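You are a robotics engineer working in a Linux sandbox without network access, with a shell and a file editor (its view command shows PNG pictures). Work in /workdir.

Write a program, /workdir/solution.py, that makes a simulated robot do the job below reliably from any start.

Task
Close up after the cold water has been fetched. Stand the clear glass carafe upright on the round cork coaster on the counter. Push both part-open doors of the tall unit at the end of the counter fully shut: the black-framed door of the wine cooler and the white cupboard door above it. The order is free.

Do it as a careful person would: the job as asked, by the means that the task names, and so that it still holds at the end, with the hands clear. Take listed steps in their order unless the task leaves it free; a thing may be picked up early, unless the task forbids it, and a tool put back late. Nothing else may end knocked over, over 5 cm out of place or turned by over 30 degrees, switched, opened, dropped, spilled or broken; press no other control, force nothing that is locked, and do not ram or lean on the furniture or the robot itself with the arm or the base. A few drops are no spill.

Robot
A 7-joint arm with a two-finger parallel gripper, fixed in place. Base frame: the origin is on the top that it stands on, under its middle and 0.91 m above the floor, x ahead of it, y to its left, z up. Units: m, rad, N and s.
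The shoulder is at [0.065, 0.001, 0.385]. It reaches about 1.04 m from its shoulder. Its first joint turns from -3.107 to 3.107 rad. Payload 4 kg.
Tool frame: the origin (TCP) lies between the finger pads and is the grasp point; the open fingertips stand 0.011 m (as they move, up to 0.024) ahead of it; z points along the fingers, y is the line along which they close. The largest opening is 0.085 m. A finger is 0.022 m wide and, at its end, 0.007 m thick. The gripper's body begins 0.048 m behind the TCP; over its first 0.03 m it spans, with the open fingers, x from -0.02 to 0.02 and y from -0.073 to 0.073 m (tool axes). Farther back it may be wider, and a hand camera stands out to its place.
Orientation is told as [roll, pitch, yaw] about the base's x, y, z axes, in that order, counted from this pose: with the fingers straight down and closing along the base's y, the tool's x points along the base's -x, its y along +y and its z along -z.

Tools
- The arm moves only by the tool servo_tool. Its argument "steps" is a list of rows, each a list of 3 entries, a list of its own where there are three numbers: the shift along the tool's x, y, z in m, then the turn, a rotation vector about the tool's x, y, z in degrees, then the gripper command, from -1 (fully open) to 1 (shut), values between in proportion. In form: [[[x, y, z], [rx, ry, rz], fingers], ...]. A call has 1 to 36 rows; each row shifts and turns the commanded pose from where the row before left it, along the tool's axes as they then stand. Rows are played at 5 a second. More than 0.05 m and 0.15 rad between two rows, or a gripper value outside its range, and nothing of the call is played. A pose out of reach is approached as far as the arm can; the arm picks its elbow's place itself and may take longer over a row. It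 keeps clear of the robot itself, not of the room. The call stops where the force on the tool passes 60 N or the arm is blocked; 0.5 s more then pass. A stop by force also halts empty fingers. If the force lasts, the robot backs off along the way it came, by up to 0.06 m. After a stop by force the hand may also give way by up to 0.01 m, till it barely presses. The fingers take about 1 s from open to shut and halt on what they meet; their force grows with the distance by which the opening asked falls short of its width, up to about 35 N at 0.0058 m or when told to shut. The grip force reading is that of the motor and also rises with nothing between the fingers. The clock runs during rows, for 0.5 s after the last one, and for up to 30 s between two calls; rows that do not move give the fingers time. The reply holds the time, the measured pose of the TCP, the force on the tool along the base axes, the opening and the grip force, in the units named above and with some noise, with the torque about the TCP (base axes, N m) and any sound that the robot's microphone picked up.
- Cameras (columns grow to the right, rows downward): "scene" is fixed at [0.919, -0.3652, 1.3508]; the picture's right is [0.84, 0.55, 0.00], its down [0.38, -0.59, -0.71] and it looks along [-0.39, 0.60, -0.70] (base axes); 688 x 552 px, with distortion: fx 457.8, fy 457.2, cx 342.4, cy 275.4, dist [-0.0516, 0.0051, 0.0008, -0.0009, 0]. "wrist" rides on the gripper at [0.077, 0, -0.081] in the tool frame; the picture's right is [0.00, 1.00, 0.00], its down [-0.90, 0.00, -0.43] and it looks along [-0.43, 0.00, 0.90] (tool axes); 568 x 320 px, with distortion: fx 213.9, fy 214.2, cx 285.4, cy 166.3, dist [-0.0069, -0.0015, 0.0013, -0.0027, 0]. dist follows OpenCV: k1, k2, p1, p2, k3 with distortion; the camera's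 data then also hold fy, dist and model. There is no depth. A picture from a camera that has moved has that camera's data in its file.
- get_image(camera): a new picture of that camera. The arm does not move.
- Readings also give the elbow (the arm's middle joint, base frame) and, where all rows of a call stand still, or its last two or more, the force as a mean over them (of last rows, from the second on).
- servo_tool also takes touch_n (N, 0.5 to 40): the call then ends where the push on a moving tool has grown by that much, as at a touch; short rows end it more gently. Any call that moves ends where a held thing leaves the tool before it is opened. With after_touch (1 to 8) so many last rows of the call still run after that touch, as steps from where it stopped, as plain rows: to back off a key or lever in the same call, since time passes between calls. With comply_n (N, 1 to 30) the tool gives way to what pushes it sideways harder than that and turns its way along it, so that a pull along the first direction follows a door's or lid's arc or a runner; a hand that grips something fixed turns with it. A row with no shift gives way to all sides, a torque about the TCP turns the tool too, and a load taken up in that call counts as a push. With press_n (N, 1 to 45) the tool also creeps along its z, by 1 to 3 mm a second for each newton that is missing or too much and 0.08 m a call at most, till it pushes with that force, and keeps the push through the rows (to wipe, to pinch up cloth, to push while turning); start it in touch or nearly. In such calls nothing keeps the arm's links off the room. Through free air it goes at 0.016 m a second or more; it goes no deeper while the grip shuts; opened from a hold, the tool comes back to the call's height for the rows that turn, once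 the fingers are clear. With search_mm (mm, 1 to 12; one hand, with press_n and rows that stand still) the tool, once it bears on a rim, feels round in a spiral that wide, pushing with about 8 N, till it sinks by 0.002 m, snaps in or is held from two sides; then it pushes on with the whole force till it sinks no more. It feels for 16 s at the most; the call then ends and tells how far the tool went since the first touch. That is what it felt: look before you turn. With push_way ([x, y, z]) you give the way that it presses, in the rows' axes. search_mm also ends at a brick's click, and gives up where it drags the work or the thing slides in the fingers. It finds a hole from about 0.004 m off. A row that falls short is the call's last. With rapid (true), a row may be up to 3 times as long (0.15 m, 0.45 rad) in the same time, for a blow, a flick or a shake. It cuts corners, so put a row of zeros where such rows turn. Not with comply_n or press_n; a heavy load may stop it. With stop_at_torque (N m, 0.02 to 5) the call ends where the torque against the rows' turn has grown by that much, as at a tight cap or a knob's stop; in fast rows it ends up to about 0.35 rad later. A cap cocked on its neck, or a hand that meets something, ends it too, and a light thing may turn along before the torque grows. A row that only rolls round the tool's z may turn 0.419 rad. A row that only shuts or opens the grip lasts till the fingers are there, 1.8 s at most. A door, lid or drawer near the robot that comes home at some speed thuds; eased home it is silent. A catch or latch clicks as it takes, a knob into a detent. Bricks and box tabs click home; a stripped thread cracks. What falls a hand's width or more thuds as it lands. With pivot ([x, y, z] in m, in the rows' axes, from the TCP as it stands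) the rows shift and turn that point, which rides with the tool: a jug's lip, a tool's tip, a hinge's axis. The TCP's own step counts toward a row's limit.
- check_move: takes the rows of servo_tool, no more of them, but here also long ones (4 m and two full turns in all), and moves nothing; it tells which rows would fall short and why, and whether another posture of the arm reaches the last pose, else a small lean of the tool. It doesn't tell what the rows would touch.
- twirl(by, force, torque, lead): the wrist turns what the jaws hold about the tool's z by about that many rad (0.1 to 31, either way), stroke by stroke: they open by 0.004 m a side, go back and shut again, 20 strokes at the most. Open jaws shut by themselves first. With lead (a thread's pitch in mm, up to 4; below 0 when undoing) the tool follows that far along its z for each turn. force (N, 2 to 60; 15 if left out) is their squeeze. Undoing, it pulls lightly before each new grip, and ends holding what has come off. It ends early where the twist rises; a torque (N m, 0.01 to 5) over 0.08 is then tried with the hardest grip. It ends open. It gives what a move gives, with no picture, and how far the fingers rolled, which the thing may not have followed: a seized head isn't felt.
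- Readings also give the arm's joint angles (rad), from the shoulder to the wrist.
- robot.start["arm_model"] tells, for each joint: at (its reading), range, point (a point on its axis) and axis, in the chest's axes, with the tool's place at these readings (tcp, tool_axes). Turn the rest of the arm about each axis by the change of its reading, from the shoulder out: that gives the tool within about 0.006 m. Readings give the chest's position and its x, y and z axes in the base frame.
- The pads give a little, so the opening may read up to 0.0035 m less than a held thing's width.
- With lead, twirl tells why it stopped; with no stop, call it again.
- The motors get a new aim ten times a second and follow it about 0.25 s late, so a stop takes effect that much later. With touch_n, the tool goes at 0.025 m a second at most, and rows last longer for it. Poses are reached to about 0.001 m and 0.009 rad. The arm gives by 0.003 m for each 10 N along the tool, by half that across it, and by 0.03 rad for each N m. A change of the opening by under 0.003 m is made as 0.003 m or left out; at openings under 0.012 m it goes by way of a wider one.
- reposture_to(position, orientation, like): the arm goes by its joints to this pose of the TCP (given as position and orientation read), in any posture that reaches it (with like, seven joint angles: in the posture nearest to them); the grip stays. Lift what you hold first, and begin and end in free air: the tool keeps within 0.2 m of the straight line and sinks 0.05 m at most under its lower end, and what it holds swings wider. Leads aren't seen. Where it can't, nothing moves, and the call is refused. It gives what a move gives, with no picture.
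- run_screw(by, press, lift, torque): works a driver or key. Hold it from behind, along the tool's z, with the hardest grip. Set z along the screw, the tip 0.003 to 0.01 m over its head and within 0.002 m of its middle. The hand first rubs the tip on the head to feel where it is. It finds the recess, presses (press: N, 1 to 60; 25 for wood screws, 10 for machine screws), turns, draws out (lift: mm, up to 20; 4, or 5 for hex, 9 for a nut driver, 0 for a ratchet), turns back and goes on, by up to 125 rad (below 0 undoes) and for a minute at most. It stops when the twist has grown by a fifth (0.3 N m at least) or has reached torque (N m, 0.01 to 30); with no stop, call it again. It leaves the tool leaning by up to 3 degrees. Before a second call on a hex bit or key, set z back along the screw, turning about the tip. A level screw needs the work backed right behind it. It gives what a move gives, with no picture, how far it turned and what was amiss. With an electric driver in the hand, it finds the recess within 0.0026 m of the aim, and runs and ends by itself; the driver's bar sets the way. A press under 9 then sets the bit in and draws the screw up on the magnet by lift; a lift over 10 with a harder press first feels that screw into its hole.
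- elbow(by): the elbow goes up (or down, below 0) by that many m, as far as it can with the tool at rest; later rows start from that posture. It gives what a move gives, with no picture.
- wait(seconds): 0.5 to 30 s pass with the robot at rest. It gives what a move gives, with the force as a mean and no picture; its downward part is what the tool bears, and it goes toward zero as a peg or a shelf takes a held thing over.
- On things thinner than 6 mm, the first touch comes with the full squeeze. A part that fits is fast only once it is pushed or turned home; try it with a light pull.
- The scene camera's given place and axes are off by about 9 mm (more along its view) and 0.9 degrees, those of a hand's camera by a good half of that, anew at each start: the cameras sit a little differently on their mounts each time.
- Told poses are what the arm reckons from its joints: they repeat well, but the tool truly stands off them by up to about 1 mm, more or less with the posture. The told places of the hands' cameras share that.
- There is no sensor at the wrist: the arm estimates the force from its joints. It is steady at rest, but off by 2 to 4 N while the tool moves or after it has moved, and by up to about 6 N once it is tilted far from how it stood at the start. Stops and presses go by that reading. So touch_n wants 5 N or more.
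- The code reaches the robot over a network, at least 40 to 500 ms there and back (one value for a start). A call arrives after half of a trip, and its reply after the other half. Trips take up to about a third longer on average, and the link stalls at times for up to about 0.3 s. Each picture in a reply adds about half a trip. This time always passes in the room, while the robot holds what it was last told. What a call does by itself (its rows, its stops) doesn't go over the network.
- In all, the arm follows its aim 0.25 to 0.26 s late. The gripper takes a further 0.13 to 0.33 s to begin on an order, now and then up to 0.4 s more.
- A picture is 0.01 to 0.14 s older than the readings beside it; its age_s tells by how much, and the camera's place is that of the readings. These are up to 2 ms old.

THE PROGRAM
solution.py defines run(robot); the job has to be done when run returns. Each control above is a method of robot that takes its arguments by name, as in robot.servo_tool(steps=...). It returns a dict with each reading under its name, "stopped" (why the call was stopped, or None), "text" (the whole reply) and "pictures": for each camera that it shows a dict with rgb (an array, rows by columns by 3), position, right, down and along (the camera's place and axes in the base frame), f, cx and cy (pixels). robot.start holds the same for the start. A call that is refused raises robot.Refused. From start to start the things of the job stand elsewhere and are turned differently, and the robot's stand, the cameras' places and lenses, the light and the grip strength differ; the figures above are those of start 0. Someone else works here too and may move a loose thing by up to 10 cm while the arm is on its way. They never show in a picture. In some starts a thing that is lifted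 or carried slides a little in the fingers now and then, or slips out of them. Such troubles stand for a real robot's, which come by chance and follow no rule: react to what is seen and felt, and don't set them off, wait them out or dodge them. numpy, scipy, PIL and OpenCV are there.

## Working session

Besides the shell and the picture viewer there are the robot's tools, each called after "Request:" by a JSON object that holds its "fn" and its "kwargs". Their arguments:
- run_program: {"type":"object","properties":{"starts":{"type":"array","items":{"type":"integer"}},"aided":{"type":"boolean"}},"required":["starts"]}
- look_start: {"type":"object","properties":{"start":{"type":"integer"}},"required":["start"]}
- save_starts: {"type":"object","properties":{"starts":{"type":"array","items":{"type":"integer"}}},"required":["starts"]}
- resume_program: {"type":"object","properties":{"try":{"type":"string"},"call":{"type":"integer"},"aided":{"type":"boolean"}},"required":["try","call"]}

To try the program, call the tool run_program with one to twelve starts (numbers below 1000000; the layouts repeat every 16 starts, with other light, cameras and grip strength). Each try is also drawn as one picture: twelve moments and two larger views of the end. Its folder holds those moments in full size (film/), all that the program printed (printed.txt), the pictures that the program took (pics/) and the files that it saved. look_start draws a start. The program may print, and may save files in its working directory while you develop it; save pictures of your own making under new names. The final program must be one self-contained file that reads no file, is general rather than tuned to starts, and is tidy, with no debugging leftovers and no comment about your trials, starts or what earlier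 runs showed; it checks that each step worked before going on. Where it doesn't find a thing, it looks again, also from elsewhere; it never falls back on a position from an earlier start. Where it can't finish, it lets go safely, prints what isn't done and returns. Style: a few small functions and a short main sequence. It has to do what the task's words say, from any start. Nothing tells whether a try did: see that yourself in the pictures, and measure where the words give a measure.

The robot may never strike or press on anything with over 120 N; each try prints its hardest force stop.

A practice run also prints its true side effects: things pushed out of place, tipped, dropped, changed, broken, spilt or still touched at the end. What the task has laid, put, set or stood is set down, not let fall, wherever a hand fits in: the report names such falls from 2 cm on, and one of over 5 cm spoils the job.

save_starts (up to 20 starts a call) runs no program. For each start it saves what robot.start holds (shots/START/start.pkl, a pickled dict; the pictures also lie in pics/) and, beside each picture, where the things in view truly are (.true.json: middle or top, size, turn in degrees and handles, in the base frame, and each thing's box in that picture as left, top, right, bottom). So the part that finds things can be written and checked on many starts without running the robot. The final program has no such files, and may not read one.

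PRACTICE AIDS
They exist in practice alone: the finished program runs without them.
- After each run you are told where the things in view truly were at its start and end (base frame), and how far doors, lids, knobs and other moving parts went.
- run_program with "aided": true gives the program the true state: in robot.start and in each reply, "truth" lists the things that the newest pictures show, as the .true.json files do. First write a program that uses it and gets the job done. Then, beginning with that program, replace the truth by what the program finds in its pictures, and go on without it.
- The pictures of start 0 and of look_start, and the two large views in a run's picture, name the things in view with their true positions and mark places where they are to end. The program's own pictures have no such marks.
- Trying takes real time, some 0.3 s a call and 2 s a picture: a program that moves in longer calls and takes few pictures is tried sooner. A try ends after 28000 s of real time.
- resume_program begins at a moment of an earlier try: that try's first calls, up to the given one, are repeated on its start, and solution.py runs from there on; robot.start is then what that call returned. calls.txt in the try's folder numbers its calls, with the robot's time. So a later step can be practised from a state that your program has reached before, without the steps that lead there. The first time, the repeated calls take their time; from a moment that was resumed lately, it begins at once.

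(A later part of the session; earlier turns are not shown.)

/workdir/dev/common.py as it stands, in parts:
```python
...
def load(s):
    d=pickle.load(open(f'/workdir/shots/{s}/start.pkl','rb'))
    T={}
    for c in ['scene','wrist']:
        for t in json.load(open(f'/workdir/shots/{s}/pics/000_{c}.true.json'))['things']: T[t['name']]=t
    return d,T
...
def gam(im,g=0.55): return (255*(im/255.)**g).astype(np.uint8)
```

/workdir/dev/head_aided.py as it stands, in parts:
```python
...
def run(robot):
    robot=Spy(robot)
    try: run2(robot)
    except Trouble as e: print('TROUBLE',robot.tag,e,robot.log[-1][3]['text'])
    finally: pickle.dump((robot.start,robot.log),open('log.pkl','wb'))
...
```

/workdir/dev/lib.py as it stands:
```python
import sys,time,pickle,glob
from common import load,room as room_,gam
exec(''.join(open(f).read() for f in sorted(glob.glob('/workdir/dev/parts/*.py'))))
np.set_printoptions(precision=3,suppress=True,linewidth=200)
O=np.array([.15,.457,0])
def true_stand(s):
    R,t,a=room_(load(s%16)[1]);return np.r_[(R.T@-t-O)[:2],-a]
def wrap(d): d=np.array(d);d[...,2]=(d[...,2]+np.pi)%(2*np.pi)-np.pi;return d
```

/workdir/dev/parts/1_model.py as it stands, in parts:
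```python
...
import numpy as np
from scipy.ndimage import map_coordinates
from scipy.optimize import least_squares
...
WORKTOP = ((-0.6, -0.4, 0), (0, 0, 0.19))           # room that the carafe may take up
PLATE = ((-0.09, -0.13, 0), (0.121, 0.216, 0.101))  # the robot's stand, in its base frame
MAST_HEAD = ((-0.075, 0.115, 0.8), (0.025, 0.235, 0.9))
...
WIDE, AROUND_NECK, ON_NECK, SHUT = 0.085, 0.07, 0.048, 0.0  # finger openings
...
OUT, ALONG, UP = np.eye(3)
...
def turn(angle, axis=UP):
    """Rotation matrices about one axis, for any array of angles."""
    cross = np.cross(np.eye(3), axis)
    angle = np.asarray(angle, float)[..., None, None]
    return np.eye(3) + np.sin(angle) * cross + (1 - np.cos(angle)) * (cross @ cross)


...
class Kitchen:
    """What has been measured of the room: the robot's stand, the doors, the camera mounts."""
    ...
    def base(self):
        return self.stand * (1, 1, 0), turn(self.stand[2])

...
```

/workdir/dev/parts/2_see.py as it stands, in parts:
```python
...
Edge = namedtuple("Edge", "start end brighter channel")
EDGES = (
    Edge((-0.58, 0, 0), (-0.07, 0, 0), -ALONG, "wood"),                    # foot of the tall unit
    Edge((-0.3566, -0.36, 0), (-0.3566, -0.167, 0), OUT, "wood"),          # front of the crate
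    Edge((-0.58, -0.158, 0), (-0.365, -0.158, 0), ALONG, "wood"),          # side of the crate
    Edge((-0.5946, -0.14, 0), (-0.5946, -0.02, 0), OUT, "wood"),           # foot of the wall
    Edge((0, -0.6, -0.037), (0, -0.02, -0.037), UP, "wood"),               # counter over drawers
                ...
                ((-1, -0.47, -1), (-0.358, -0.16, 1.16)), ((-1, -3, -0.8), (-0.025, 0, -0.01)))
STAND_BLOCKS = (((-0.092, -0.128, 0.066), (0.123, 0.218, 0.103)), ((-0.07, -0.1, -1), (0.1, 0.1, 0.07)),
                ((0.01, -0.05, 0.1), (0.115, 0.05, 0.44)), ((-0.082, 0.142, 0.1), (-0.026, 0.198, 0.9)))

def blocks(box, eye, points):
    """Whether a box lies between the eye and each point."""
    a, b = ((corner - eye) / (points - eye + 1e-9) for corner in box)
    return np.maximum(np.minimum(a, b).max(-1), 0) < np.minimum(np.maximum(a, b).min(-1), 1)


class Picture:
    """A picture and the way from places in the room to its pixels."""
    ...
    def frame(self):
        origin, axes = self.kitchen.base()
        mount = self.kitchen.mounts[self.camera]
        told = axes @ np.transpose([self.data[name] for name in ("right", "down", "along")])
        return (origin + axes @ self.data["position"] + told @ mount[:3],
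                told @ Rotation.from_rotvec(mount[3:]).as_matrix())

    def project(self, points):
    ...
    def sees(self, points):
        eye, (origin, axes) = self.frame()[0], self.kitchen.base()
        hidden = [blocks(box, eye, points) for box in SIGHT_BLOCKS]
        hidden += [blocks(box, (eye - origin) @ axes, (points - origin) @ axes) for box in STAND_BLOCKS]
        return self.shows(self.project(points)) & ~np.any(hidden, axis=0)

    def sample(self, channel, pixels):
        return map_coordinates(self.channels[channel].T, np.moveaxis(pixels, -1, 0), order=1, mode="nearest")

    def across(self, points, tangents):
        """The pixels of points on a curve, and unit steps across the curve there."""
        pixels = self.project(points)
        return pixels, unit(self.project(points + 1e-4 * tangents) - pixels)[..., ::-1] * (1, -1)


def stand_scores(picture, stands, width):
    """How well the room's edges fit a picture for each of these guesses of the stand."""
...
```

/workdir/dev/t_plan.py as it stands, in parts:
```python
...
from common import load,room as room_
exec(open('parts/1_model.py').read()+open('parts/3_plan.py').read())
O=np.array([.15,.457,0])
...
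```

```bash
cd /workdir/dev
cat >> parts/2_see.py <<'E'


def locate_stand(kitchen):
    """Find roughly where on the counter the robot stands, from one picture of each camera."""
    stands = np.moveaxis(np.mgrid[-0.36:0:0.02, -0.8:-0.24:0.02, -np.pi:np.pi:0.04], 0, -1)
    scene, wrist = (stand_scores(picture, stands, 0.025) for picture in kitchen.pictures[-2:])
    kitchen.stand = stands.reshape(-1, 3)[np.argmax(wrist + maximum_filter(scene, (5, 5, 1)))]


def outlines(picture):
    """The edges of the furniture and those of the robot's plate, as a picture would show them."""
    eye, (origin, axes) = picture.frame()[0], picture.kitchen.base()
    found = list(EDGES)
    (x0, y0, _), (x1, y1, top) = PLATE
    for start, end, outward in (((x1, y0), (x1, y1), OUT), ((x0, y1), (x1, y1), ALONG), ((x0, y0), (x1, y0), -ALONG)):
        height = PLATE_UNDERSIDE if ((eye - origin) @ axes - (*start, 0)) @ outward > 0 else top
        found.append(Edge(origin + axes @ (*start, height), origin + axes @ (*end, height), axes @ outward, "wood"))
    return found


def edge_points(picture):
    return np.linspace(*zip(*[edge[:2] for edge in outlines(picture)]), 24, axis=1)


def strongest(picture, channel, pixels, steps, window, pattern):
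    """Where along the steps from each pixel a pattern of (offset, weight) fits best, and how well."""
    offsets = np.linspace(-window, window, 41)
    lines = pixels[:, None] + offsets[:, None] * steps[:, None]
    fit = sum(weight * picture.sample(channel, lines + offset * steps[:, None]) for offset, weight in pattern)
    best = fit.argmax(1)
    return lines[np.arange(len(best)), best], fit.max(1) * (abs(offsets[best]) < window)


def match_edges(picture, window):
    """Which edge points a picture shows, at which pixels, and the steps across the edges."""
    matches = []
    for edge, points in zip(outlines(picture), edge_points(picture)):
        pixels, steps = picture.across(points, points[-1] - points[0])
        beside = points + 0.008 * edge.brighter
        steps *= np.sign(np.sum(steps * (picture.project(beside) - pixels), -1, keepdims=True))
        found, contrast = strongest(picture, edge.channel, pixels, steps, window, STEP)
        matches.append((picture.sees(points) & (contrast > 0.03), found, steps))
    return [np.array(part) for part in zip(*matches)]


def fit_kitchen(kitchen, windows):
    """Fit the stand and the cameras' mounts to the edges in all pictures so far."""
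    spread = np.r_[0.02, 0.02, 0.03, [0.005] * 3, [0.01] * 3, [0.01] * 3, [0.016] * 3]
    expected = np.r_[kitchen.stand, np.zeros(12)]

    def misfit(values):
        kitchen.stand, kitchen.mounts["wrist"], kitchen.mounts["scene"] = np.split(values, (3, 9))
        return np.concatenate([np.sum((picture.project(edge_points(picture)) - found) * steps, -1)[used]
                               for picture, (used, found, steps) in zip(kitchen.pictures, matches)])

    def cost(values):
        return np.r_[soften(misfit(values), window / 6), (values - expected) / spread]

    for window in windows:
        matches = [match_edges(picture, window) for picture in kitchen.pictures]
        values = np.r_[kitchen.stand, kitchen.mounts["wrist"], kitchen.mounts["scene"]]
        left = misfit(least_squares(cost, values, x_scale=spread, max_nfev=15).x)
    return np.count_nonzero(abs(left) < 1)


def soften(errors, scale):
    """Errors whose squares grow only slowly beyond a scale, so that outliers count little."""
    return np.sign(errors) * scale * np.sqrt(np.log1p((errors / scale) ** 2))
E
python3 - <<'E'
s=open('parts/1_model.py').read()
s=s.replace("import map_coordinates","import map_coordinates, maximum_filter").replace("PLATE = ((-0.09, -0.13, 0), (0.121, 0.216, 0.101))  # the robot's stand, in its base frame","PLATE = ((-0.0894, -0.125, 0), (0.1207, 0.216, 0.101))  # the robot's stand, in its base frame\nPLATE_UNDERSIDE = 0.0685")
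open('parts/1_model.py','w').write(s)
s=open('parts/2_see.py').read()
s=s.replace("(((-0.092, -0.128, 0.066), (0.123, 0.218, 0.103))","(((-0.089, -0.124, 0.069), (0.12, 0.215, 0.1))").replace("\n\ndef blocks","STEP = ((-1.5, -0.5), (-0.75, -0.5), (0.75, 0.5), (1.5, 0.5))\n\n\ndef blocks")
open('parts/2_see.py','w').write(s)
E
cat > t_coarse.py <<'E'
from lib import *
out={}
for s in range(*map(int,sys.argv[1:])):
    d,T=load(s);k=Kitchen();t=time.time();k.pictures=[Picture(k,c,d['pictures'][c],WIDE) for c in('scene','wrist')];tr=true_stand(s)
    def err():
        p=np.array([0,-.1,0]);o,A=k.base();return ((o+A@turn(-tr[2])@(p-tr*(1,1,0))-p)[:2]*1000).round(),np.degrees(wrap(k.stand-tr)[2]).round(1)
    locate_stand(k);e0=err();n=fit_kitchen(k,(20,12,6,3));out[s]=(k.stand,k.mounts)
    print(s,*e0,*err(),n,'%.0fs'%(time.time()-t),flush=True)
pickle.dump(out,open('coarse%s.pkl'%sys.argv[1],'wb'))
E
export OMP_NUM_THREADS=1 OPENBLAS_NUM_THREADS=1; (python3 t_coarse.py 0 48 > o1 2>&1 & python3 t_coarse.py 48 96 > o2 2>&1; wait); paste o1 o2
```

```text
0 [ -7. -24.] -0.4 [ 6. -2.] -0.1 226 3s	48 [ -7. -24.] -0.4 [ 3. -2.] -0.4 159 3s
1 [22. 20.] 1.3 [-1. 16.] -1.0 191 4s	49 [16. -6.] -1.0 [-1. 10.] -0.7 181 4s
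2 [-7. -4.] -0.4 [ 6. -6.] 0.0 190 4s	50 [-2.  2.] 1.9 [ 6. -6.] 0.0 186 3s
3 [-7. -4.] -0.4 [ 8. -2.] -0.2 194 4s	51 [-2. 22.] 1.9 [ 6. -3.] 0.1 177 4s
4 [16. -6.] -1.0 [-3. 14.] -0.3 164 4s	52 [-4. -6.] -1.0 [-5. 17.] -0.5 173 4s
5 [23. -0.] 1.1 [5. 5.] -0.1 172 4s	53 [-2. 14.] -1.2 [5. 1.] -0.2 189 4s
6 [2. 0.] 1.3 [-4. 14.] -0.7 193 4s	54 [2. 0.] 1.3 [-3. 21.] -0.6 195 4s
7 [-0. 12.] 1.9 [6. 0.] 0.1 190 4s	55 [-0. -8.] 1.9 [2. 1.] 0.1 125 4s
8 [-2. 22.] 1.9 [7. 1.] -0.0 165 4s	56 [-7. 16.] -0.4 [ 7. -3.] -0.3 219 4s
9 [-2.  2.] 1.9 [ 4. -4.] 0.3 159 4s	57 [ 13. -24.] -0.4 [ 7. -6.] -0.3 165 4s
10 [16. -6.] -1.0 [-4. 17.] -0.6 204 4s	58 [16. -6.] -1.0 [-4. 14.] -0.4 196 4s
11 [-17.  20.] 1.1 [4. 2.] -0.3 193 4s	59 [-17.  40.] 1.1 [1. 4.] 0.5 178 4s
12 [-3.  4.] -1.2 [4. 2.] -0.2 192 4s	60 [ 4. 50.] 1.1 [ 4. -1.] -0.2 212 4s
13 [ 13. -24.] -0.4 [ 3. -1.] -0.2 162 4s	61 [ 13. -24.] -0.4 [ 9. -8.] -0.1 165 4s
14 [16. -6.] -1.0 [-1. 15.] -0.8 191 4s	62 [ 30. -12.] -3.3 [7. 1.] -0.6 178 4s
15 [-2. 22.] 1.9 [ 7. -2.] -0.1 192 4s	63 [-7. -4.] -0.4 [ 7. -1.] -0.1 184 4s
16 [-2.  2.] 1.9 [ 5. -2.] 0.2 187 3s	64 [ 13. -24.] -0.4 [ 8. -4.] -0.4 186 4s
17 [2. 0.] 1.3 [-6. 13.] -0.6 195 4s	65 [-18.   0.] 1.3 [6. 6.] -0.2 175 3s
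18 [13. 16.] -0.4 [3. 0.] -0.1 158 3s	66 [-2.  2.] 1.9 [ 6. -4.] -0.0 200 3s
19 [-7. -4.] -0.4 [ 6. -5.] -0.1 188 4s	67 [-7. -4.] -0.4 [2. 4.] 0.3 177 3s
20 [-32.   5.] 3.6 [-5. 13.] -0.4 202 4s	68 [16. -6.] -1.0 [7. 0.] -0.6 208 4s
21 [ 3. 20.] 1.1 [4. 3.] 0.1 184 4s	69 [-11.   5.] 3.3 [ 1. -1.] 0.3 179 4s
22 [ 2. 20.] 1.3 [7. 5.] -1.0 132 4s	70 [ 10. -12.] -3.3 [4. 1.] -0.4 171 4s
23 [-0. 12.] 1.9 [ 6. -1.] 0.1 210 4s	71 [-0. -8.] 1.9 [ 7. -5.] -0.1 177 4s
24 [-2.  2.] 1.9 [6. 3.] 0.1 167 4s	72 [-7. -4.] -0.4 [ 3. -1.] -0.1 175 4s
25 [13. -4.] -0.4 [ 5. -1.] -0.1 188 4s	73 [-7. -4.] -0.4 [ 6. -3.] -0.3 134 3s
26 [-18.  20.] 1.3 [ 1. 15.] -0.7 183 4s	74 [16. -6.] -1.0 [-1. 19.] -0.4 172 3s
27 [ 3. 20.] 1.1 [5. 2.] -0.1 184 4s	75 [-2. -6.] -1.2 [4. 2.] -0.3 204 4s
28 [-3.  4.] -1.2 [5. 2.] -0.2 173 4s	76 [ 4. 30.] 1.1 [2. 1.] 0.2 191 4s
29 [-7. -4.] -0.4 [ 6. -1.] -0.1 222 3s	77 [-2.  2.] 1.9 [4. 2.] 0.1 155 4s
30 [-44. -26.] -1.0 [-3. 14.] -0.3 177 4s	78 [-4. -6.] -1.0 [-5. 16.] -0.5 178 4s
31 [-2.  2.] 1.9 [2. 1.] 0.0 165 4s	79 [13. 16.] -0.4 [ 8. -0.] -0.2 185 4s
32 [-7. -4.] -0.4 [ 7. -2.] -0.1 186 4s	80 [-2.  2.] 1.9 [2. 1.] 0.1 154 4s
33 [16. -6.] -1.0 [-3. 15.] -1.0 187 4s	81 [16. -6.] -1.0 [ 1. 10.] -1.1 186 4s
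34 [-2.  2.] 1.9 [ 7. -3.] -0.2 215 4s	82 [-2.  2.] 1.9 [ 9. -3.] -0.0 186 4s
35 [ 13. -24.] -0.4 [ 5. -6.] -0.1 150 4s	83 [-7. -4.] -0.4 [ 5. -3.] 0.2 228 4s
36 [16. -6.] -1.0 [-8. 16.] 0.2 170 4s	84 [-18.   0.] 1.3 [-3. 15.] -0.5 152 4s
37 [-17.  -0.] 1.1 [2. 1.] 0.1 198 4s	85 [-2. 14.] -1.2 [5. 0.] -0.2 186 4s
38 [22. 20.] 1.3 [-5. 18.] -0.8 189 4s	86 [16. 14.] -1.0 [-4. 15.] -1.0 218 4s
39 [ -8. -14.] -0.4 [ 6. -3.] -0.1 165 4s	87 [-0. 12.] 1.9 [ 7. -3.] -0.1 150 4s
40 [-2.  2.] 1.9 [ 7. -5.] -0.1 167 3s	88 [-7. -4.] -0.4 [6. 4.] -0.0 166 4s
41 [-2.  2.] 1.9 [9. 1.] -0.1 177 4s	89 [-7. -4.] -0.4 [ 6. -7.] 0.2 165 4s
42 [16. -6.] -1.0 [7. 1.] -0.5 191 4s	90 [ 10. -12.] -3.3 [7. 4.] -0.4 174 4s
43 [-17.  40.] 1.1 [3. 3.] 0.1 186 4s	91 [-17.  20.] 1.1 [3. 3.] 0.1 205 5s
44 [ 4. 10.] 1.1 [3. 3.] 0.0 181 4s	92 [-16.  30.] 1.1 [1. 2.] 0.4 217 4s
45 [ 13. -24.] -0.4 [ 7. -3.] -0.1 202 5s	93 [-7. -4.] -0.4 [ 7. -5.] -0.3 171 4s
46 [16. -6.] -1.0 [-4. 15.] -0.3 148 5s	94 [2. 0.] 1.3 [-5. 18.] -0.3 158 5s
47 [-7. 16.] -0.4 [ 6. -0.] 0.0 191 5s	95 [-7. -4.] -0.4 [ 3. -2.] -0.3 168 5s
```

```bash
cd /workdir/dev
cat >> lib.py <<'E'
def run_pics(run,k):
    """Pictures of a logged run, with .tag, .foot, .co (truth in room frame), .reading"""
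    s=int(run.split('start')[1]);st,log=pickle.load(open(run+'/log.pkl','rb'));tr=true_stand(s);T=dict(load(s%16)[1]);out=[];r=st
    for i,(tag,n,kw,o) in enumerate([('start','',{},st)]+log):
        if 'position' in o: r=o
        T.update({t['name']:t for t in o.get('truth',[])})
        for c,d in o.get('pictures',{}).items():
            p=Picture(k,c,d,r['finger_gap']);p.tag=tag;p.reading=r;p.i=i;p.s=s;p.T=dict(T)
            f=lambda n:turn(tr[2])@T[n]['centre']+tr*(1,1,0)
            p.foot=f('soda carafe')-.093*UP;p.co=f('cork coaster')*(1,1,0)+.007*UP;p.tilt=T['soda carafe']['tilt']
            p.angles=[T[n]['now'] for n in('wine cooler door','high cupboard door')];out.append(p)
    return out
def canvas(p,z=1): return np.ascontiguousarray(cv2.resize(gam(p.data['rgb'],.7)[:,:,::-1],None,fx=z,fy=z,interpolation=cv2.INTER_CUBIC))
def dots(im,px,c=(0,255,0),z=1):
    for u in np.reshape(px,(-1,2)): cv2.circle(im,tuple(int(round(a)) for a in ((u+.5)*z-.5)*16),16,c,-1,cv2.LINE_AA,4)
def sheet(ims,n=3,name='z.png'):
    ims=list(ims)
    while len(ims)%n: ims.append(ims[0]*0)
    cv2.imwrite(name,np.vstack([np.hstack(ims[i:i+n]) for i in range(0,len(ims),n)]))
E
cat > t_model.py <<'E'
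from lib import *
import lib
runs=sorted(glob.glob('../runs/009_*')+glob.glob('../runs/010_*'));K=[]
for r in runs:
    k=Kitchen();P=run_pics(r,k);k.stand=true_stand(P[0].s);k.pictures=[p for p in P if p.tag in('start','view0','view1','view2','hover','view','end') and p.camera=='wrist'];k.s=P[0].s
    fit_kitchen(k,(12,6,3));print(k.s,wrap(k.stand-true_stand(k.s))*1000,k.mounts['wrist']*1000);k.stand=true_stand(k.s);K.append(k)
ne=len(EDGES)+3;off=np.zeros((ne,3))
def pts(p,off):
    o=off.copy();o[-3:]=o[-3:]@p.kitchen.base()[1].T;return ep(p)+o[:,None]
ep=lib.edge_points
for W in(6,4,2):
    lib.edge_points=lambda p:pts(p,off)
    M=[[(p,ep(p),*match_edges(p,W)) for p in k.pictures] for k in K]
    def res(x,rep=None):
        of=x[:ne*3].reshape(-1,3);o=[]
        for i,(k,m) in enumerate(zip(K,M)):
            k.mounts['wrist']=x[ne*3+6*i:][:6];oo=of.copy();oo[-3:]=oo[-3:]@k.base()[1].T
            for p,E,u,f,st in m:
                e=((p.project(E+oo[:,None])-f)*st).sum(-1);o.append(e[u])
                if rep is not None:
                    for j in range(ne): rep[j]+=list(e[j][u[j]])
        w=np.full((ne,3),50.);w[:4,2]=1e5
        return np.r_[soften(np.concatenate(o),W/6),(of*w).ravel()]
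    x=least_squares(res,np.r_[off.ravel(),np.concatenate([k.mounts['wrist'] for k in K])],x_scale=.01,max_nfev=8).x;off=x[:ne*3].reshape(-1,3)
rep=[[] for _ in range(ne)];res(x,rep)
for j in range(ne): print(j,(off[j]*1000).round(1),len(rep[j]),np.percentile(np.abs(rep[j]),[50,80]) if rep[j] else '')
for k in K: print(k.s,(k.mounts['wrist']*1000).round(1))
ims=[]
for m in(M[1],M[2]):
  for p,E,u,f,st in m[:3]: im=canvas(p);dots(im,p.project(pts(p,off))[u]);dots(im,f[u],(0,0,255));ims.append(im)
sheet(ims)
E
rm -f z.png; python3 t_model.py
```

```text
0 [-0.431 -0.384  1.186] [-4.046 -5.19  -0.537  2.73  10.413  0.517]
1 [4.435 1.292 6.044] [-3.015  3.004  3.326  5.619 -0.821 13.798]
2 [-0.517 -0.351 -1.138] [ -5.363  -0.31  -10.319   5.731  11.37    0.681]
3 [-0.459 -0.216 -3.767] [ 0.648 -1.963  5.809  3.282  5.463  4.725]
1 [ 1.508  0.407 -1.459] [-1.276  3.224  2.99   5.971 -1.553  5.931]
10 [3.507 0.132 6.714] [-1.117  7.685 -4.212  4.063  2.377  7.943]
11 [-0.438 -0.898 -1.371] [ -4.834  -1.073 -11.201  -2.339   3.129   6.117]
12 [-0.753  1.313 -7.016] [-5.718 -0.144  1.674 -0.119  2.747 -3.431]
4 [ 5.068  1.769 12.56 ] [ 3.431 -2.247  5.834 -7.234  0.825  9.797]
5 [-1.144  0.476 -1.77 ] [  1.403   4.262  11.492 -11.086   1.231   4.74 ]
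6 [ 1.122 -0.991  1.436] [ 3.001  1.339 -2.062 -3.124  2.669 -0.134]
7 [ 0.837  0.963 -1.488] [ 1.345  3.798 -3.057 -6.836  4.086 -4.541]
8 [-0.549  1.881  2.182] [  2.783   3.139  -5.076  -1.83  -10.05   14.918]
9 [ 0.074 -0.141 -2.595] [-0.539  1.329  3.991  3.194  2.503 -7.335]
0 [-2.9 -0.2  0. ] 1642 [0.309 0.63 ]
1 [ 0.1 -1.9  0. ] 1420 [0.185 0.393]
2 [-0.2  0.4 -0. ] 1023 [0.688 1.344]
3 [-0.5 -1.4 -0. ] 963 [0.273 0.614]
4 [-1.7 -1.3 -3.6] 344 [0.284 0.56 ]
5 [ 2.7 -9.   0.2] 602 [0.193 0.37 ]
6 [ 1.2  0.1 -4.5] 308 [0.207 0.423]
7 [ 0.  0. -0.] 0 
8 [-0.   1.1 -0. ] 571 [0.233 0.486]
9 [-1.5 -0.3  0.1] 695 [0.173 0.42 ]
10 [-0.4 -4.9  0.2] 173 [0.257 0.643]
0 [-3.3 -4.   0.3  5.6  7.9  0.7]
1 [-0.4  2.1  3.9  4.9 -1.8  2.3]
2 [ -3.6   0.6 -10.1   7.6   7.2   1.1]
3 [ 1.  -1.5  6.   4.   5.   4.9]
1 [ 0.2  2.   3.3  4.4 -3.1  2.1]
10 [ 0.3  9.8 -2.4  7.4  2.  -2.3]
11 [ -4.   -1.5 -10.9  -3.6   0.5   7.5]
12 [-5.4 -0.4  1.2 -0.2  2.2 -0.5]
4 [ 4.7 -3.3  6.4 -9.6  1.5 -3.4]
5 [  1.6   4.   11.8 -11.2  -0.6   4.6]
6 [ 2.2  1.7 -0.6 -1.6  5.5 -1.3]
7 [ 1.2  4.  -2.1 -6.8  4.7 -6.7]
8 [  2.9   4.6  -6.8   0.7 -11.1  14.3]
9 [-0.5  2.2  4.6  4.5  2.5 -7.2]
```

View /workdir/dev/z.png

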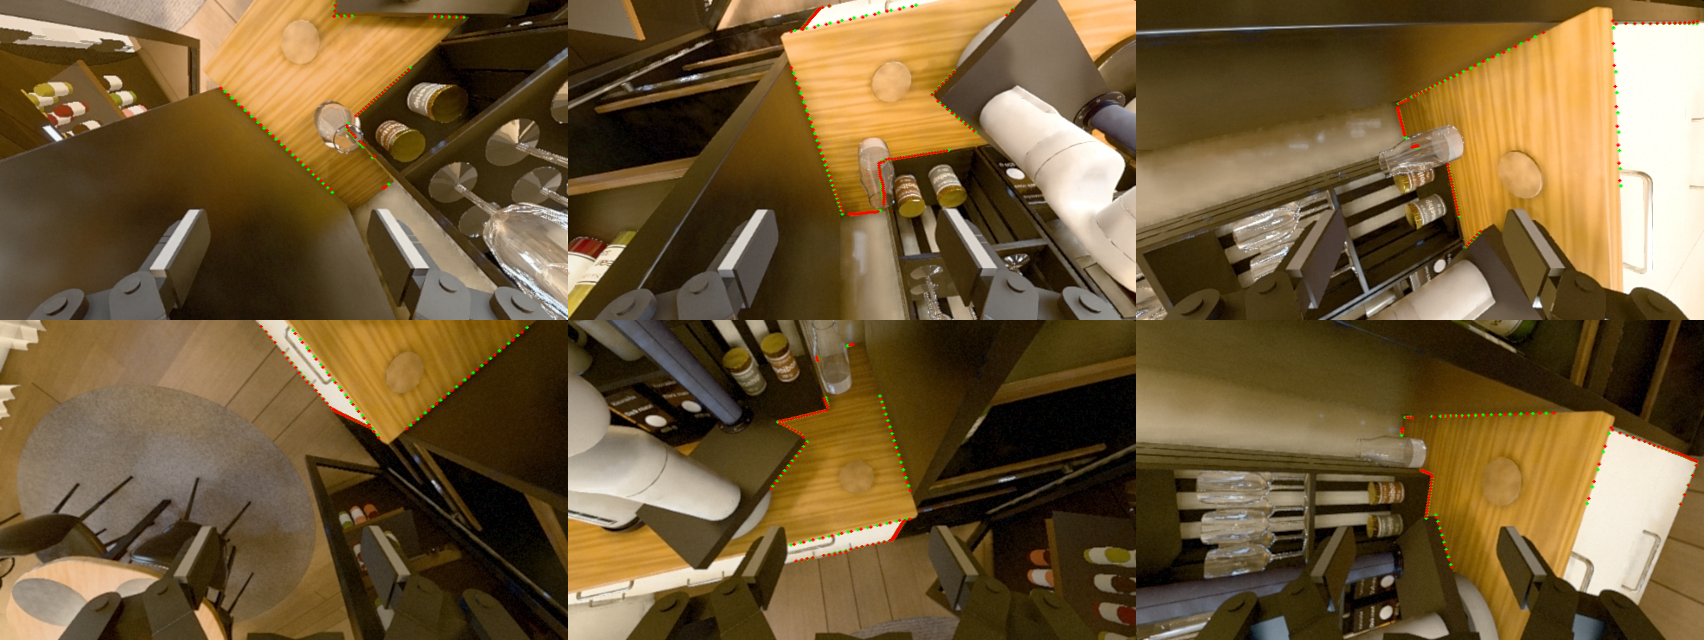

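```bash
cd /workdir/dev; ls -la . parts; wc -l parts/*; cat parts/1_model.py
```

```text
.:
total 72740
drwxr-xr-x 3 agent agent     4096 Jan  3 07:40 .
drwxr-xr-x 7 agent agent     4096 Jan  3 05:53 ..
-rw-r--r-- 1 agent agent      963 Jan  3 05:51 a.py
-rw-r--r-- 1 agent agent      865 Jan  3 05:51 b.py
-rw-r--r-- 1 agent agent     1891 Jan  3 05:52 c.py
-rw-r--r-- 1 agent agent 21836803 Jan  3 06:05 cal.pkl
-rw-r--r-- 1 agent agent 19652762 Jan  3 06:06 cal2.pkl
-rw-r--r-- 1 agent agent    10790 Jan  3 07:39 coarse0.pkl
-rw-r--r-- 1 agent agent    10790 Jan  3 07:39 coarse48.pkl
-rw-r--r-- 1 agent agent     1317 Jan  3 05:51 common.py
-rw-r--r-- 1 agent agent     1743 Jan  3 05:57 d.py
-rw-r--r-- 1 agent agent     1205 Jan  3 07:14 dev1.py
-rw-r--r-- 1 agent agent     1048 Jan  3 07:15 dev2.py
-rw-r--r-- 1 agent agent     1276 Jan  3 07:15 dev3.py
-rw-r--r-- 1 agent agent     1742 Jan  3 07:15 dev4.py
-rw-r--r-- 1 agent agent      784 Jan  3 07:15 dev5.py
-rw-r--r-- 1 agent agent      814 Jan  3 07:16 dev6.py
-rw-r--r-- 1 agent agent      619 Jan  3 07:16 dev7.py
-rw-r--r-- 1 agent agent     1111 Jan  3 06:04 e.py
-rw-r--r-- 1 agent agent      321 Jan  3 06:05 f.py
-rw-r--r-- 1 agent agent      464 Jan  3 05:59 fake.py
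-rw-r--r-- 1 agent agent     1879 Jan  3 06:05 g.py
-rw-r--r-- 1 agent agent     3413 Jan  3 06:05 h.py
-rw-r--r-- 1 agent agent     1351 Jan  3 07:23 head_aided.py
-rw-r--r-- 1 agent agent     1628 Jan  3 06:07 i.py
-rw-r--r-- 1 agent agent 13235301 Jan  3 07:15 ik.pkl
-rw-r--r-- 1 agent agent     1284 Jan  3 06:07 j.py
-rw-r--r-- 1 agent agent      978 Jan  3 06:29 k.py
-rw-r--r-- 1 agent agent     6600 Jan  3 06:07 kin.py
-rw-r--r-- 1 agent agent     1695 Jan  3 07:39 lib.py
-rw-r--r-- 1 agent agent  1689139 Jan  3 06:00 log.pkl
-rw-r--r-- 1 agent agent  2263144 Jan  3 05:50 m_scene0.png
-rw-r--r-- 1 agent agent  2226340 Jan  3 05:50 m_scene1.png
-rw-r--r-- 1 agent agent  2249997 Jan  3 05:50 m_scene2.png
-rw-r--r-- 1 agent agent  2373335 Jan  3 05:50 m_scene3.png
-rw-r--r-- 1 agent agent  4338227 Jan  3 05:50 m_wrist.png
-rw-r--r-- 1 agent agent      594 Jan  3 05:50 mont.py
-rw-r--r-- 1 agent agent     1856 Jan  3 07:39 o1
-rw-r--r-- 1 agent agent     1876 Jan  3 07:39 o2
drwxr-xr-x 2 agent agent     4096 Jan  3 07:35 parts
-rw-r--r-- 1 agent agent      790 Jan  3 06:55 show.py
-rw-r--r-- 1 agent agent      537 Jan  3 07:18 show2.py
-rw-r--r-- 1 agent agent     1693 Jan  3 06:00 survey.py
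-rw-r--r-- 1 agent agent      559 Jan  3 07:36 t_coarse.py
-rw-r--r-- 1 agent agent     1733 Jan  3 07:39 t_model.py
-rw-r--r-- 1 agent agent     1944 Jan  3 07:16 t_plan.py
-rw-r--r-- 1 agent agent     3623 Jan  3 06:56 tail_aided1.py
-rw-r--r-- 1 agent agent      652 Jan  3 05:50 tr.py
-rw-r--r-- 1 agent agent      574 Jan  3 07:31 x.py
-rw-r--r-- 1 agent agent  1710131 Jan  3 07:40 z.png
-rw-r--r-- 1 agent agent  2695309 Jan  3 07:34 z2.png

parts:
total 48
drwxr-xr-x 2 agent agent  4096 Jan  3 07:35 .
drwxr-xr-x 3 agent agent  4096 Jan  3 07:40 ..
-rw-r--r-- 1 agent agent 10721 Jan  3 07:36 1_model.py
-rw-r--r-- 1 agent agent  8465 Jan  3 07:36 2_see.py
-rw-r--r-- 1 agent agent 11981 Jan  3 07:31 3_plan.py
-rw-r--r-- 1 agent agent  3025 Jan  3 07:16 4_move.py
  215 parts/1_model.py
  156 parts/2_see.py
  238 parts/3_plan.py
   66 parts/4_move.py
  675 total
"""Push the wine cooler and cupboard doors shut and stand the carafe on the coaster.

All places are in the room frame: its origin is the corner where the counter's front
edge meets the tall unit, x points out into the room, y along the counter towards the
unit and z up. The constants are sizes of the furniture and of the robot. Where the
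robot stands, how far the doors are open and where carafe and coaster are is measured.
"""
from collections import namedtuple

import cv2
import numpy as np
from scipy.ndimage import map_coordinates, maximum_filter
from scipy.optimize import least_squares
from scipy.spatial import cKDTree
from scipy.spatial.transform import Rotation

Door = namedtuple("Door", "name hinge leaf handle push_heights")
DOORS = (
    Door("wine cooler door", (-0.011, 0.590, 0), ((-0.045, -0.585, -0.81), (0, 0, 0.652)),
         ((0, -0.565, -0.05), (0.045, -0.545, 0.33)), (0.42, 0.61)),
    Door("cupboard door", (-0.020, 0.601, 0), ((-0.018, -0.595, 0.72), (0, 0, 1.33)),
         ((0, -0.556, 0.74), (0.04, -0.54, 0.92)), (0.75, 1.0)),
)
FURNITURE = (                                       # boxes as (low corner, high corner)
    ((-1, -3, -1), (0.015, 0, 0)),                  # counter with its handles
    ((-1, 0, -1), (-0.04, 0.63, 1.5)),              # tall unit
    ((-1, -3, -1), (-0.595, 1, 3)),                 # wall
    ((-1, -0.47, 0), (-0.356, -0.158, 1.4)),        # high crate shelf
    ((-1, -0.85, 0), (-0.356, -0.47, 0.95)),        # low crate shelves and jug
    ((-1, -3, 0), (-0.05, -0.6, 0.36)),             # kettle and appliances
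)
WORKTOP = ((-0.6, -0.4, 0), (0, 0, 0.19))           # room that the carafe may take up
PLATE = ((-0.0894, -0.125, 0), (0.1207, 0.216, 0.101))  # the robot's stand, in its base frame
PLATE_UNDERSIDE = 0.0685
MAST_HEAD = ((-0.075, 0.115, 0.8), (0.025, 0.235, 0.9))
POSTS = (((-0.054, 0.17), 0.85, 0.03), ((0.06, 0), 0.39, 0.07))  # place, height, radius

CARAFE_RADIUS, RIM_RADIUS, RIM_HEIGHT = 0.043, 0.0263, 0.186
COASTER_RADIUS, COASTER_HEIGHT = 0.0445, 0.007
WIDE, AROUND_NECK, ON_NECK, SHUT = 0.085, 0.07, 0.048, 0.0  # finger openings
CARRY_HEIGHT = 0.016
CAMERA_PLACE = np.array([0.077, 0, -0.081])         # wrist camera, in the tool frame
CAMERA_AXES = np.array([[0, 1, 0], [-0.9022, 0, -0.4313], [-0.4313, 0, 0.9022]]).T
FINGERS_DOWN = np.diag([-1.0, 1, -1])
OUT, ALONG, UP = np.eye(3)

rng = np.random.default_rng(0)
norm = np.linalg.norm


class Trouble(Exception):
    """A step did not work out."""


# ---------------------------------------------------------------- geometry

def turn(angle, axis=UP):
    """Rotation matrices about one axis, for any array of angles."""
    cross = np.cross(np.eye(3), axis)
    angle = np.asarray(angle, float)[..., None, None]
    return np.eye(3) + np.sin(angle) * cross + (1 - np.cos(angle)) * (cross @ cross)


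def apply(axes, vectors):
    return np.einsum("...ij,...j->...i", axes, vectors)


def unit(vectors):
    return vectors / (norm(vectors, axis=-1, keepdims=True) + 1e-12)


def box_distance(points, boxes):
    """Distance from each point to the nearest of some boxes."""
    columns = np.ascontiguousarray(np.moveaxis(points, -1, 0))
    squares = [sum((c - np.clip(c, a, b)) ** 2 for c, a, b in zip(columns, *box)) for box in boxes]
    return np.sqrt(np.min(squares, axis=0))


def hand_balls(opening):
    """Balls (x, y, z, radius) that cover the hand; the first two are the fingertips."""
    ahead = np.sqrt(0.0575 ** 2 - (opening / 2 - 0.0057) ** 2) - 0.044
    pairs = [(0, opening / 2 + 0.004, ahead, 0.012),
             (0.087, 0.005, -0.092, 0.016), (0.056, 0.032, -0.155, 0.017),
             (-0.044, 0.009, -0.09, 0.008), (-0.044, 0.009, -0.112, 0.008)]
    for x in (-0.008, 0.008):
        pairs += [(x, opening / 2 + 0.0255, ahead - 0.039, 0.006), (x, 0.062, ahead - 0.087, 0.007)]
    body = [(0, 0, z, 0.038) for z in np.linspace(-0.1, -0.28, 8)] + [(0, 0, -0.055, 0.022)]
    return np.array([(x, side * y, z, r) for x, y, z, r in pairs for side in (-1, 1)] + body)


class Kitchen:
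    """What has been measured of the room: the robot's stand, the doors, the camera mounts."""

    def __init__(self):
        self.stand = np.zeros(3)                    # x, y and heading of the base frame
        self.mounts = {"wrist": np.zeros(6), "scene": np.zeros(6)}
        self.angles = {}
        self.pictures = []

    def base(self):
        return self.stand * (1, 1, 0), turn(self.stand[2])

    def distance(self, points, boxes=(), angles=None):
        """Distance from points to the furniture, the doors, the stand and further boxes."""
        origin, axes = self.base()
        local = (points - origin) @ axes
        found = [box_distance(points, FURNITURE + boxes), box_distance(local, (PLATE, MAST_HEAD))]
        for place, height, radius in POSTS:
            found.append(box_distance(local, [((*place, 0), (*place, height))]) - radius)
        for door, angle in {**self.angles, **(angles or {})}.items():
            local = apply(turn(-angle), points - door.hinge)
            found.append(box_distance(local, (door.leaf, door.handle)))
        return np.min(found, axis=0)


class Arm:
    """Kinematics in the room frame; a posture is seven joint angles, in arrays of any shape."""

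    def __init__(self, start, kitchen):
        model, chest = start["arm_model"], np.array(start["chest position"])
        self.kitchen = kitchen
        self.at = np.array(model["at"])
        self.low, self.high = np.transpose(model["range"])
        self.points = model["point"] + chest
        self.axes = unit(np.array(model["axis"]))
        self.tcp = model["tcp"] + chest
        self.tool = Rotation.from_matrix(np.transpose(model["tool_axes"])).as_matrix()
        shoulder, elbow, wrist = self.points[[1, 3, 5]]
        balls = [(2, p, 0.058) for p in np.linspace(shoulder, elbow, 9)[4:]]
        balls += [(2, elbow + side * self.axes[3], 0.058) for side in (-0.03, 0.03)]
        balls += zip([3] * 7, np.linspace(elbow, wrist, 9)[1:8], np.linspace(0.058, 0.042, 7))
        balls += [(4, wrist + side * self.axes[5], 0.04) for side in (-0.02, 0.02)]
        self.links, self.centres, self.radii = map(np.array, zip(*balls))

    def frames(self, postures):
        """How each link is turned and shifted from where the model has it."""
        shift, axes = self.kitchen.base()
        turns, shifts = [], []
        for i, (point, axis) in enumerate(zip(self.points, self.axes)):
            joint = axes @ point + shift
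            axes = axes @ turn(postures[..., i] - self.at[i], axis)
            shift = joint - axes @ point
            turns.append(axes)
            shifts.append(shift)
        return np.stack(turns, -3), np.stack(shifts, -2)

    def pose(self, postures):
        return self.pose_and_jacobian(postures)[:2]

    def pose_and_jacobian(self, postures):
        turns, shifts = self.frames(postures)
        place = turns[..., 6, :, :] @ self.tcp + shifts[..., 6, :]
        axes = apply(turns, self.axes)
        levers = place[..., None, :] - apply(turns, self.points) - shifts
        jacobian = np.concatenate([np.cross(axes, levers), axes], -1).swapaxes(-1, -2)
        return place, turns[..., 6, :, :] @ self.tool, jacobian

    @staticmethod
    def least_motion(jacobian, twist):
        square = jacobian @ jacobian.swapaxes(-1, -2) + 1e-6 * np.eye(6)
        return (jacobian.swapaxes(-1, -2) @ np.linalg.solve(square, twist[..., None]))[..., 0]

    def solve(self, postures, places, axes, rounds):
        """Move postures to tool poses as the robot does; also tells which of them arrive."""
        for _ in range(rounds):
            place, tool, jacobian = self.pose_and_jacobian(postures)
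            spin = np.cross(tool, axes, axis=-2).sum(-1) / 2
            step = self.least_motion(jacobian, np.concatenate([places - place, spin], -1))
            size = norm(step, axis=-1)
            postures = postures + step / np.maximum(1, size / 0.6)[..., None]
        return postures, (size < 0.01) & (norm(tool - axes, axis=(-2, -1)) < 0.1)

    def postures_for(self, places, axes):
        """A random posture for each pose that has one, and the indices of those poses."""
        seeds = rng.uniform(self.low, self.high, (len(places), 7))
        postures, arrived = self.solve(seeds, places, axes, 25)
        postures = (postures + np.pi) % (2 * np.pi) - np.pi
        chosen = np.flatnonzero(arrived & (self.strain(postures) < 0.95))
        return postures[chosen], chosen

    def trace(self, postures, places, axes):
        """The postures along tool paths (path, step, ...), and which paths can be followed."""
        steps, possible = [], np.ones(len(places), bool)
        axes = np.broadcast_to(axes, places.shape + (3,))
        for i in range(places.shape[1]):
            postures, arrived = self.solve(postures, places[:, i], axes[:, i], 3)
            possible &= arrived
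            steps.append(postures)
        return np.stack(steps, 1), possible

    def strain(self, postures):
        """Above 1 where the arm is nearly singular or would steer away from a joint limit."""
        jacobian = self.pose_and_jacobian(postures)[2]
        relief = np.clip(postures, self.low + 0.45, self.high - 0.45) - postures
        drift = norm(relief - self.least_motion(jacobian, apply(jacobian, relief)), axis=-1)
        agility = np.sqrt(abs(np.linalg.det(jacobian @ jacobian.swapaxes(-1, -2))))
        return np.max([abs(relief).max(-1) / 0.37, drift / 0.09, 2 - agility / 0.015], axis=0)

    def clearance(self, postures, opening, boxes=(), angles=None, strain=1.0, tips=True):
        """Free room round the arm; postures with more than that strain have none."""
        hand = hand_balls(opening)[0 if tips else 2:]
        turns, shifts = self.frames(postures)
        links = np.r_[self.links, [6] * len(hand)]
        centres = np.vstack([self.centres, self.tcp + hand[:, :3] @ self.tool.T])
        balls = apply(turns[..., links, :, :], centres) + shifts[..., links, :]
        room = self.kitchen.distance(balls, boxes, angles) - np.r_[self.radii, hand[:, 3]]
        own = norm(balls[..., links == 6, :] - balls[..., :1, :], axis=-1) - hand[:, 3] - 0.09
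        spare_reach = 0.09 * postures[..., 3:4] ** 2
        least = np.concatenate([room, own, spare_reach], -1).min(-1)
        return np.where(self.strain(postures) < strain, least, -1.0)

    def room_along(self, postures, places, axes, opening, **options):
        """The clearance at each step of tool paths; there is none on paths out of reach."""
        traced, possible = self.trace(postures, places, axes)
        return np.where(possible[:, None], self.clearance(traced, opening, **options), -1.0)
```

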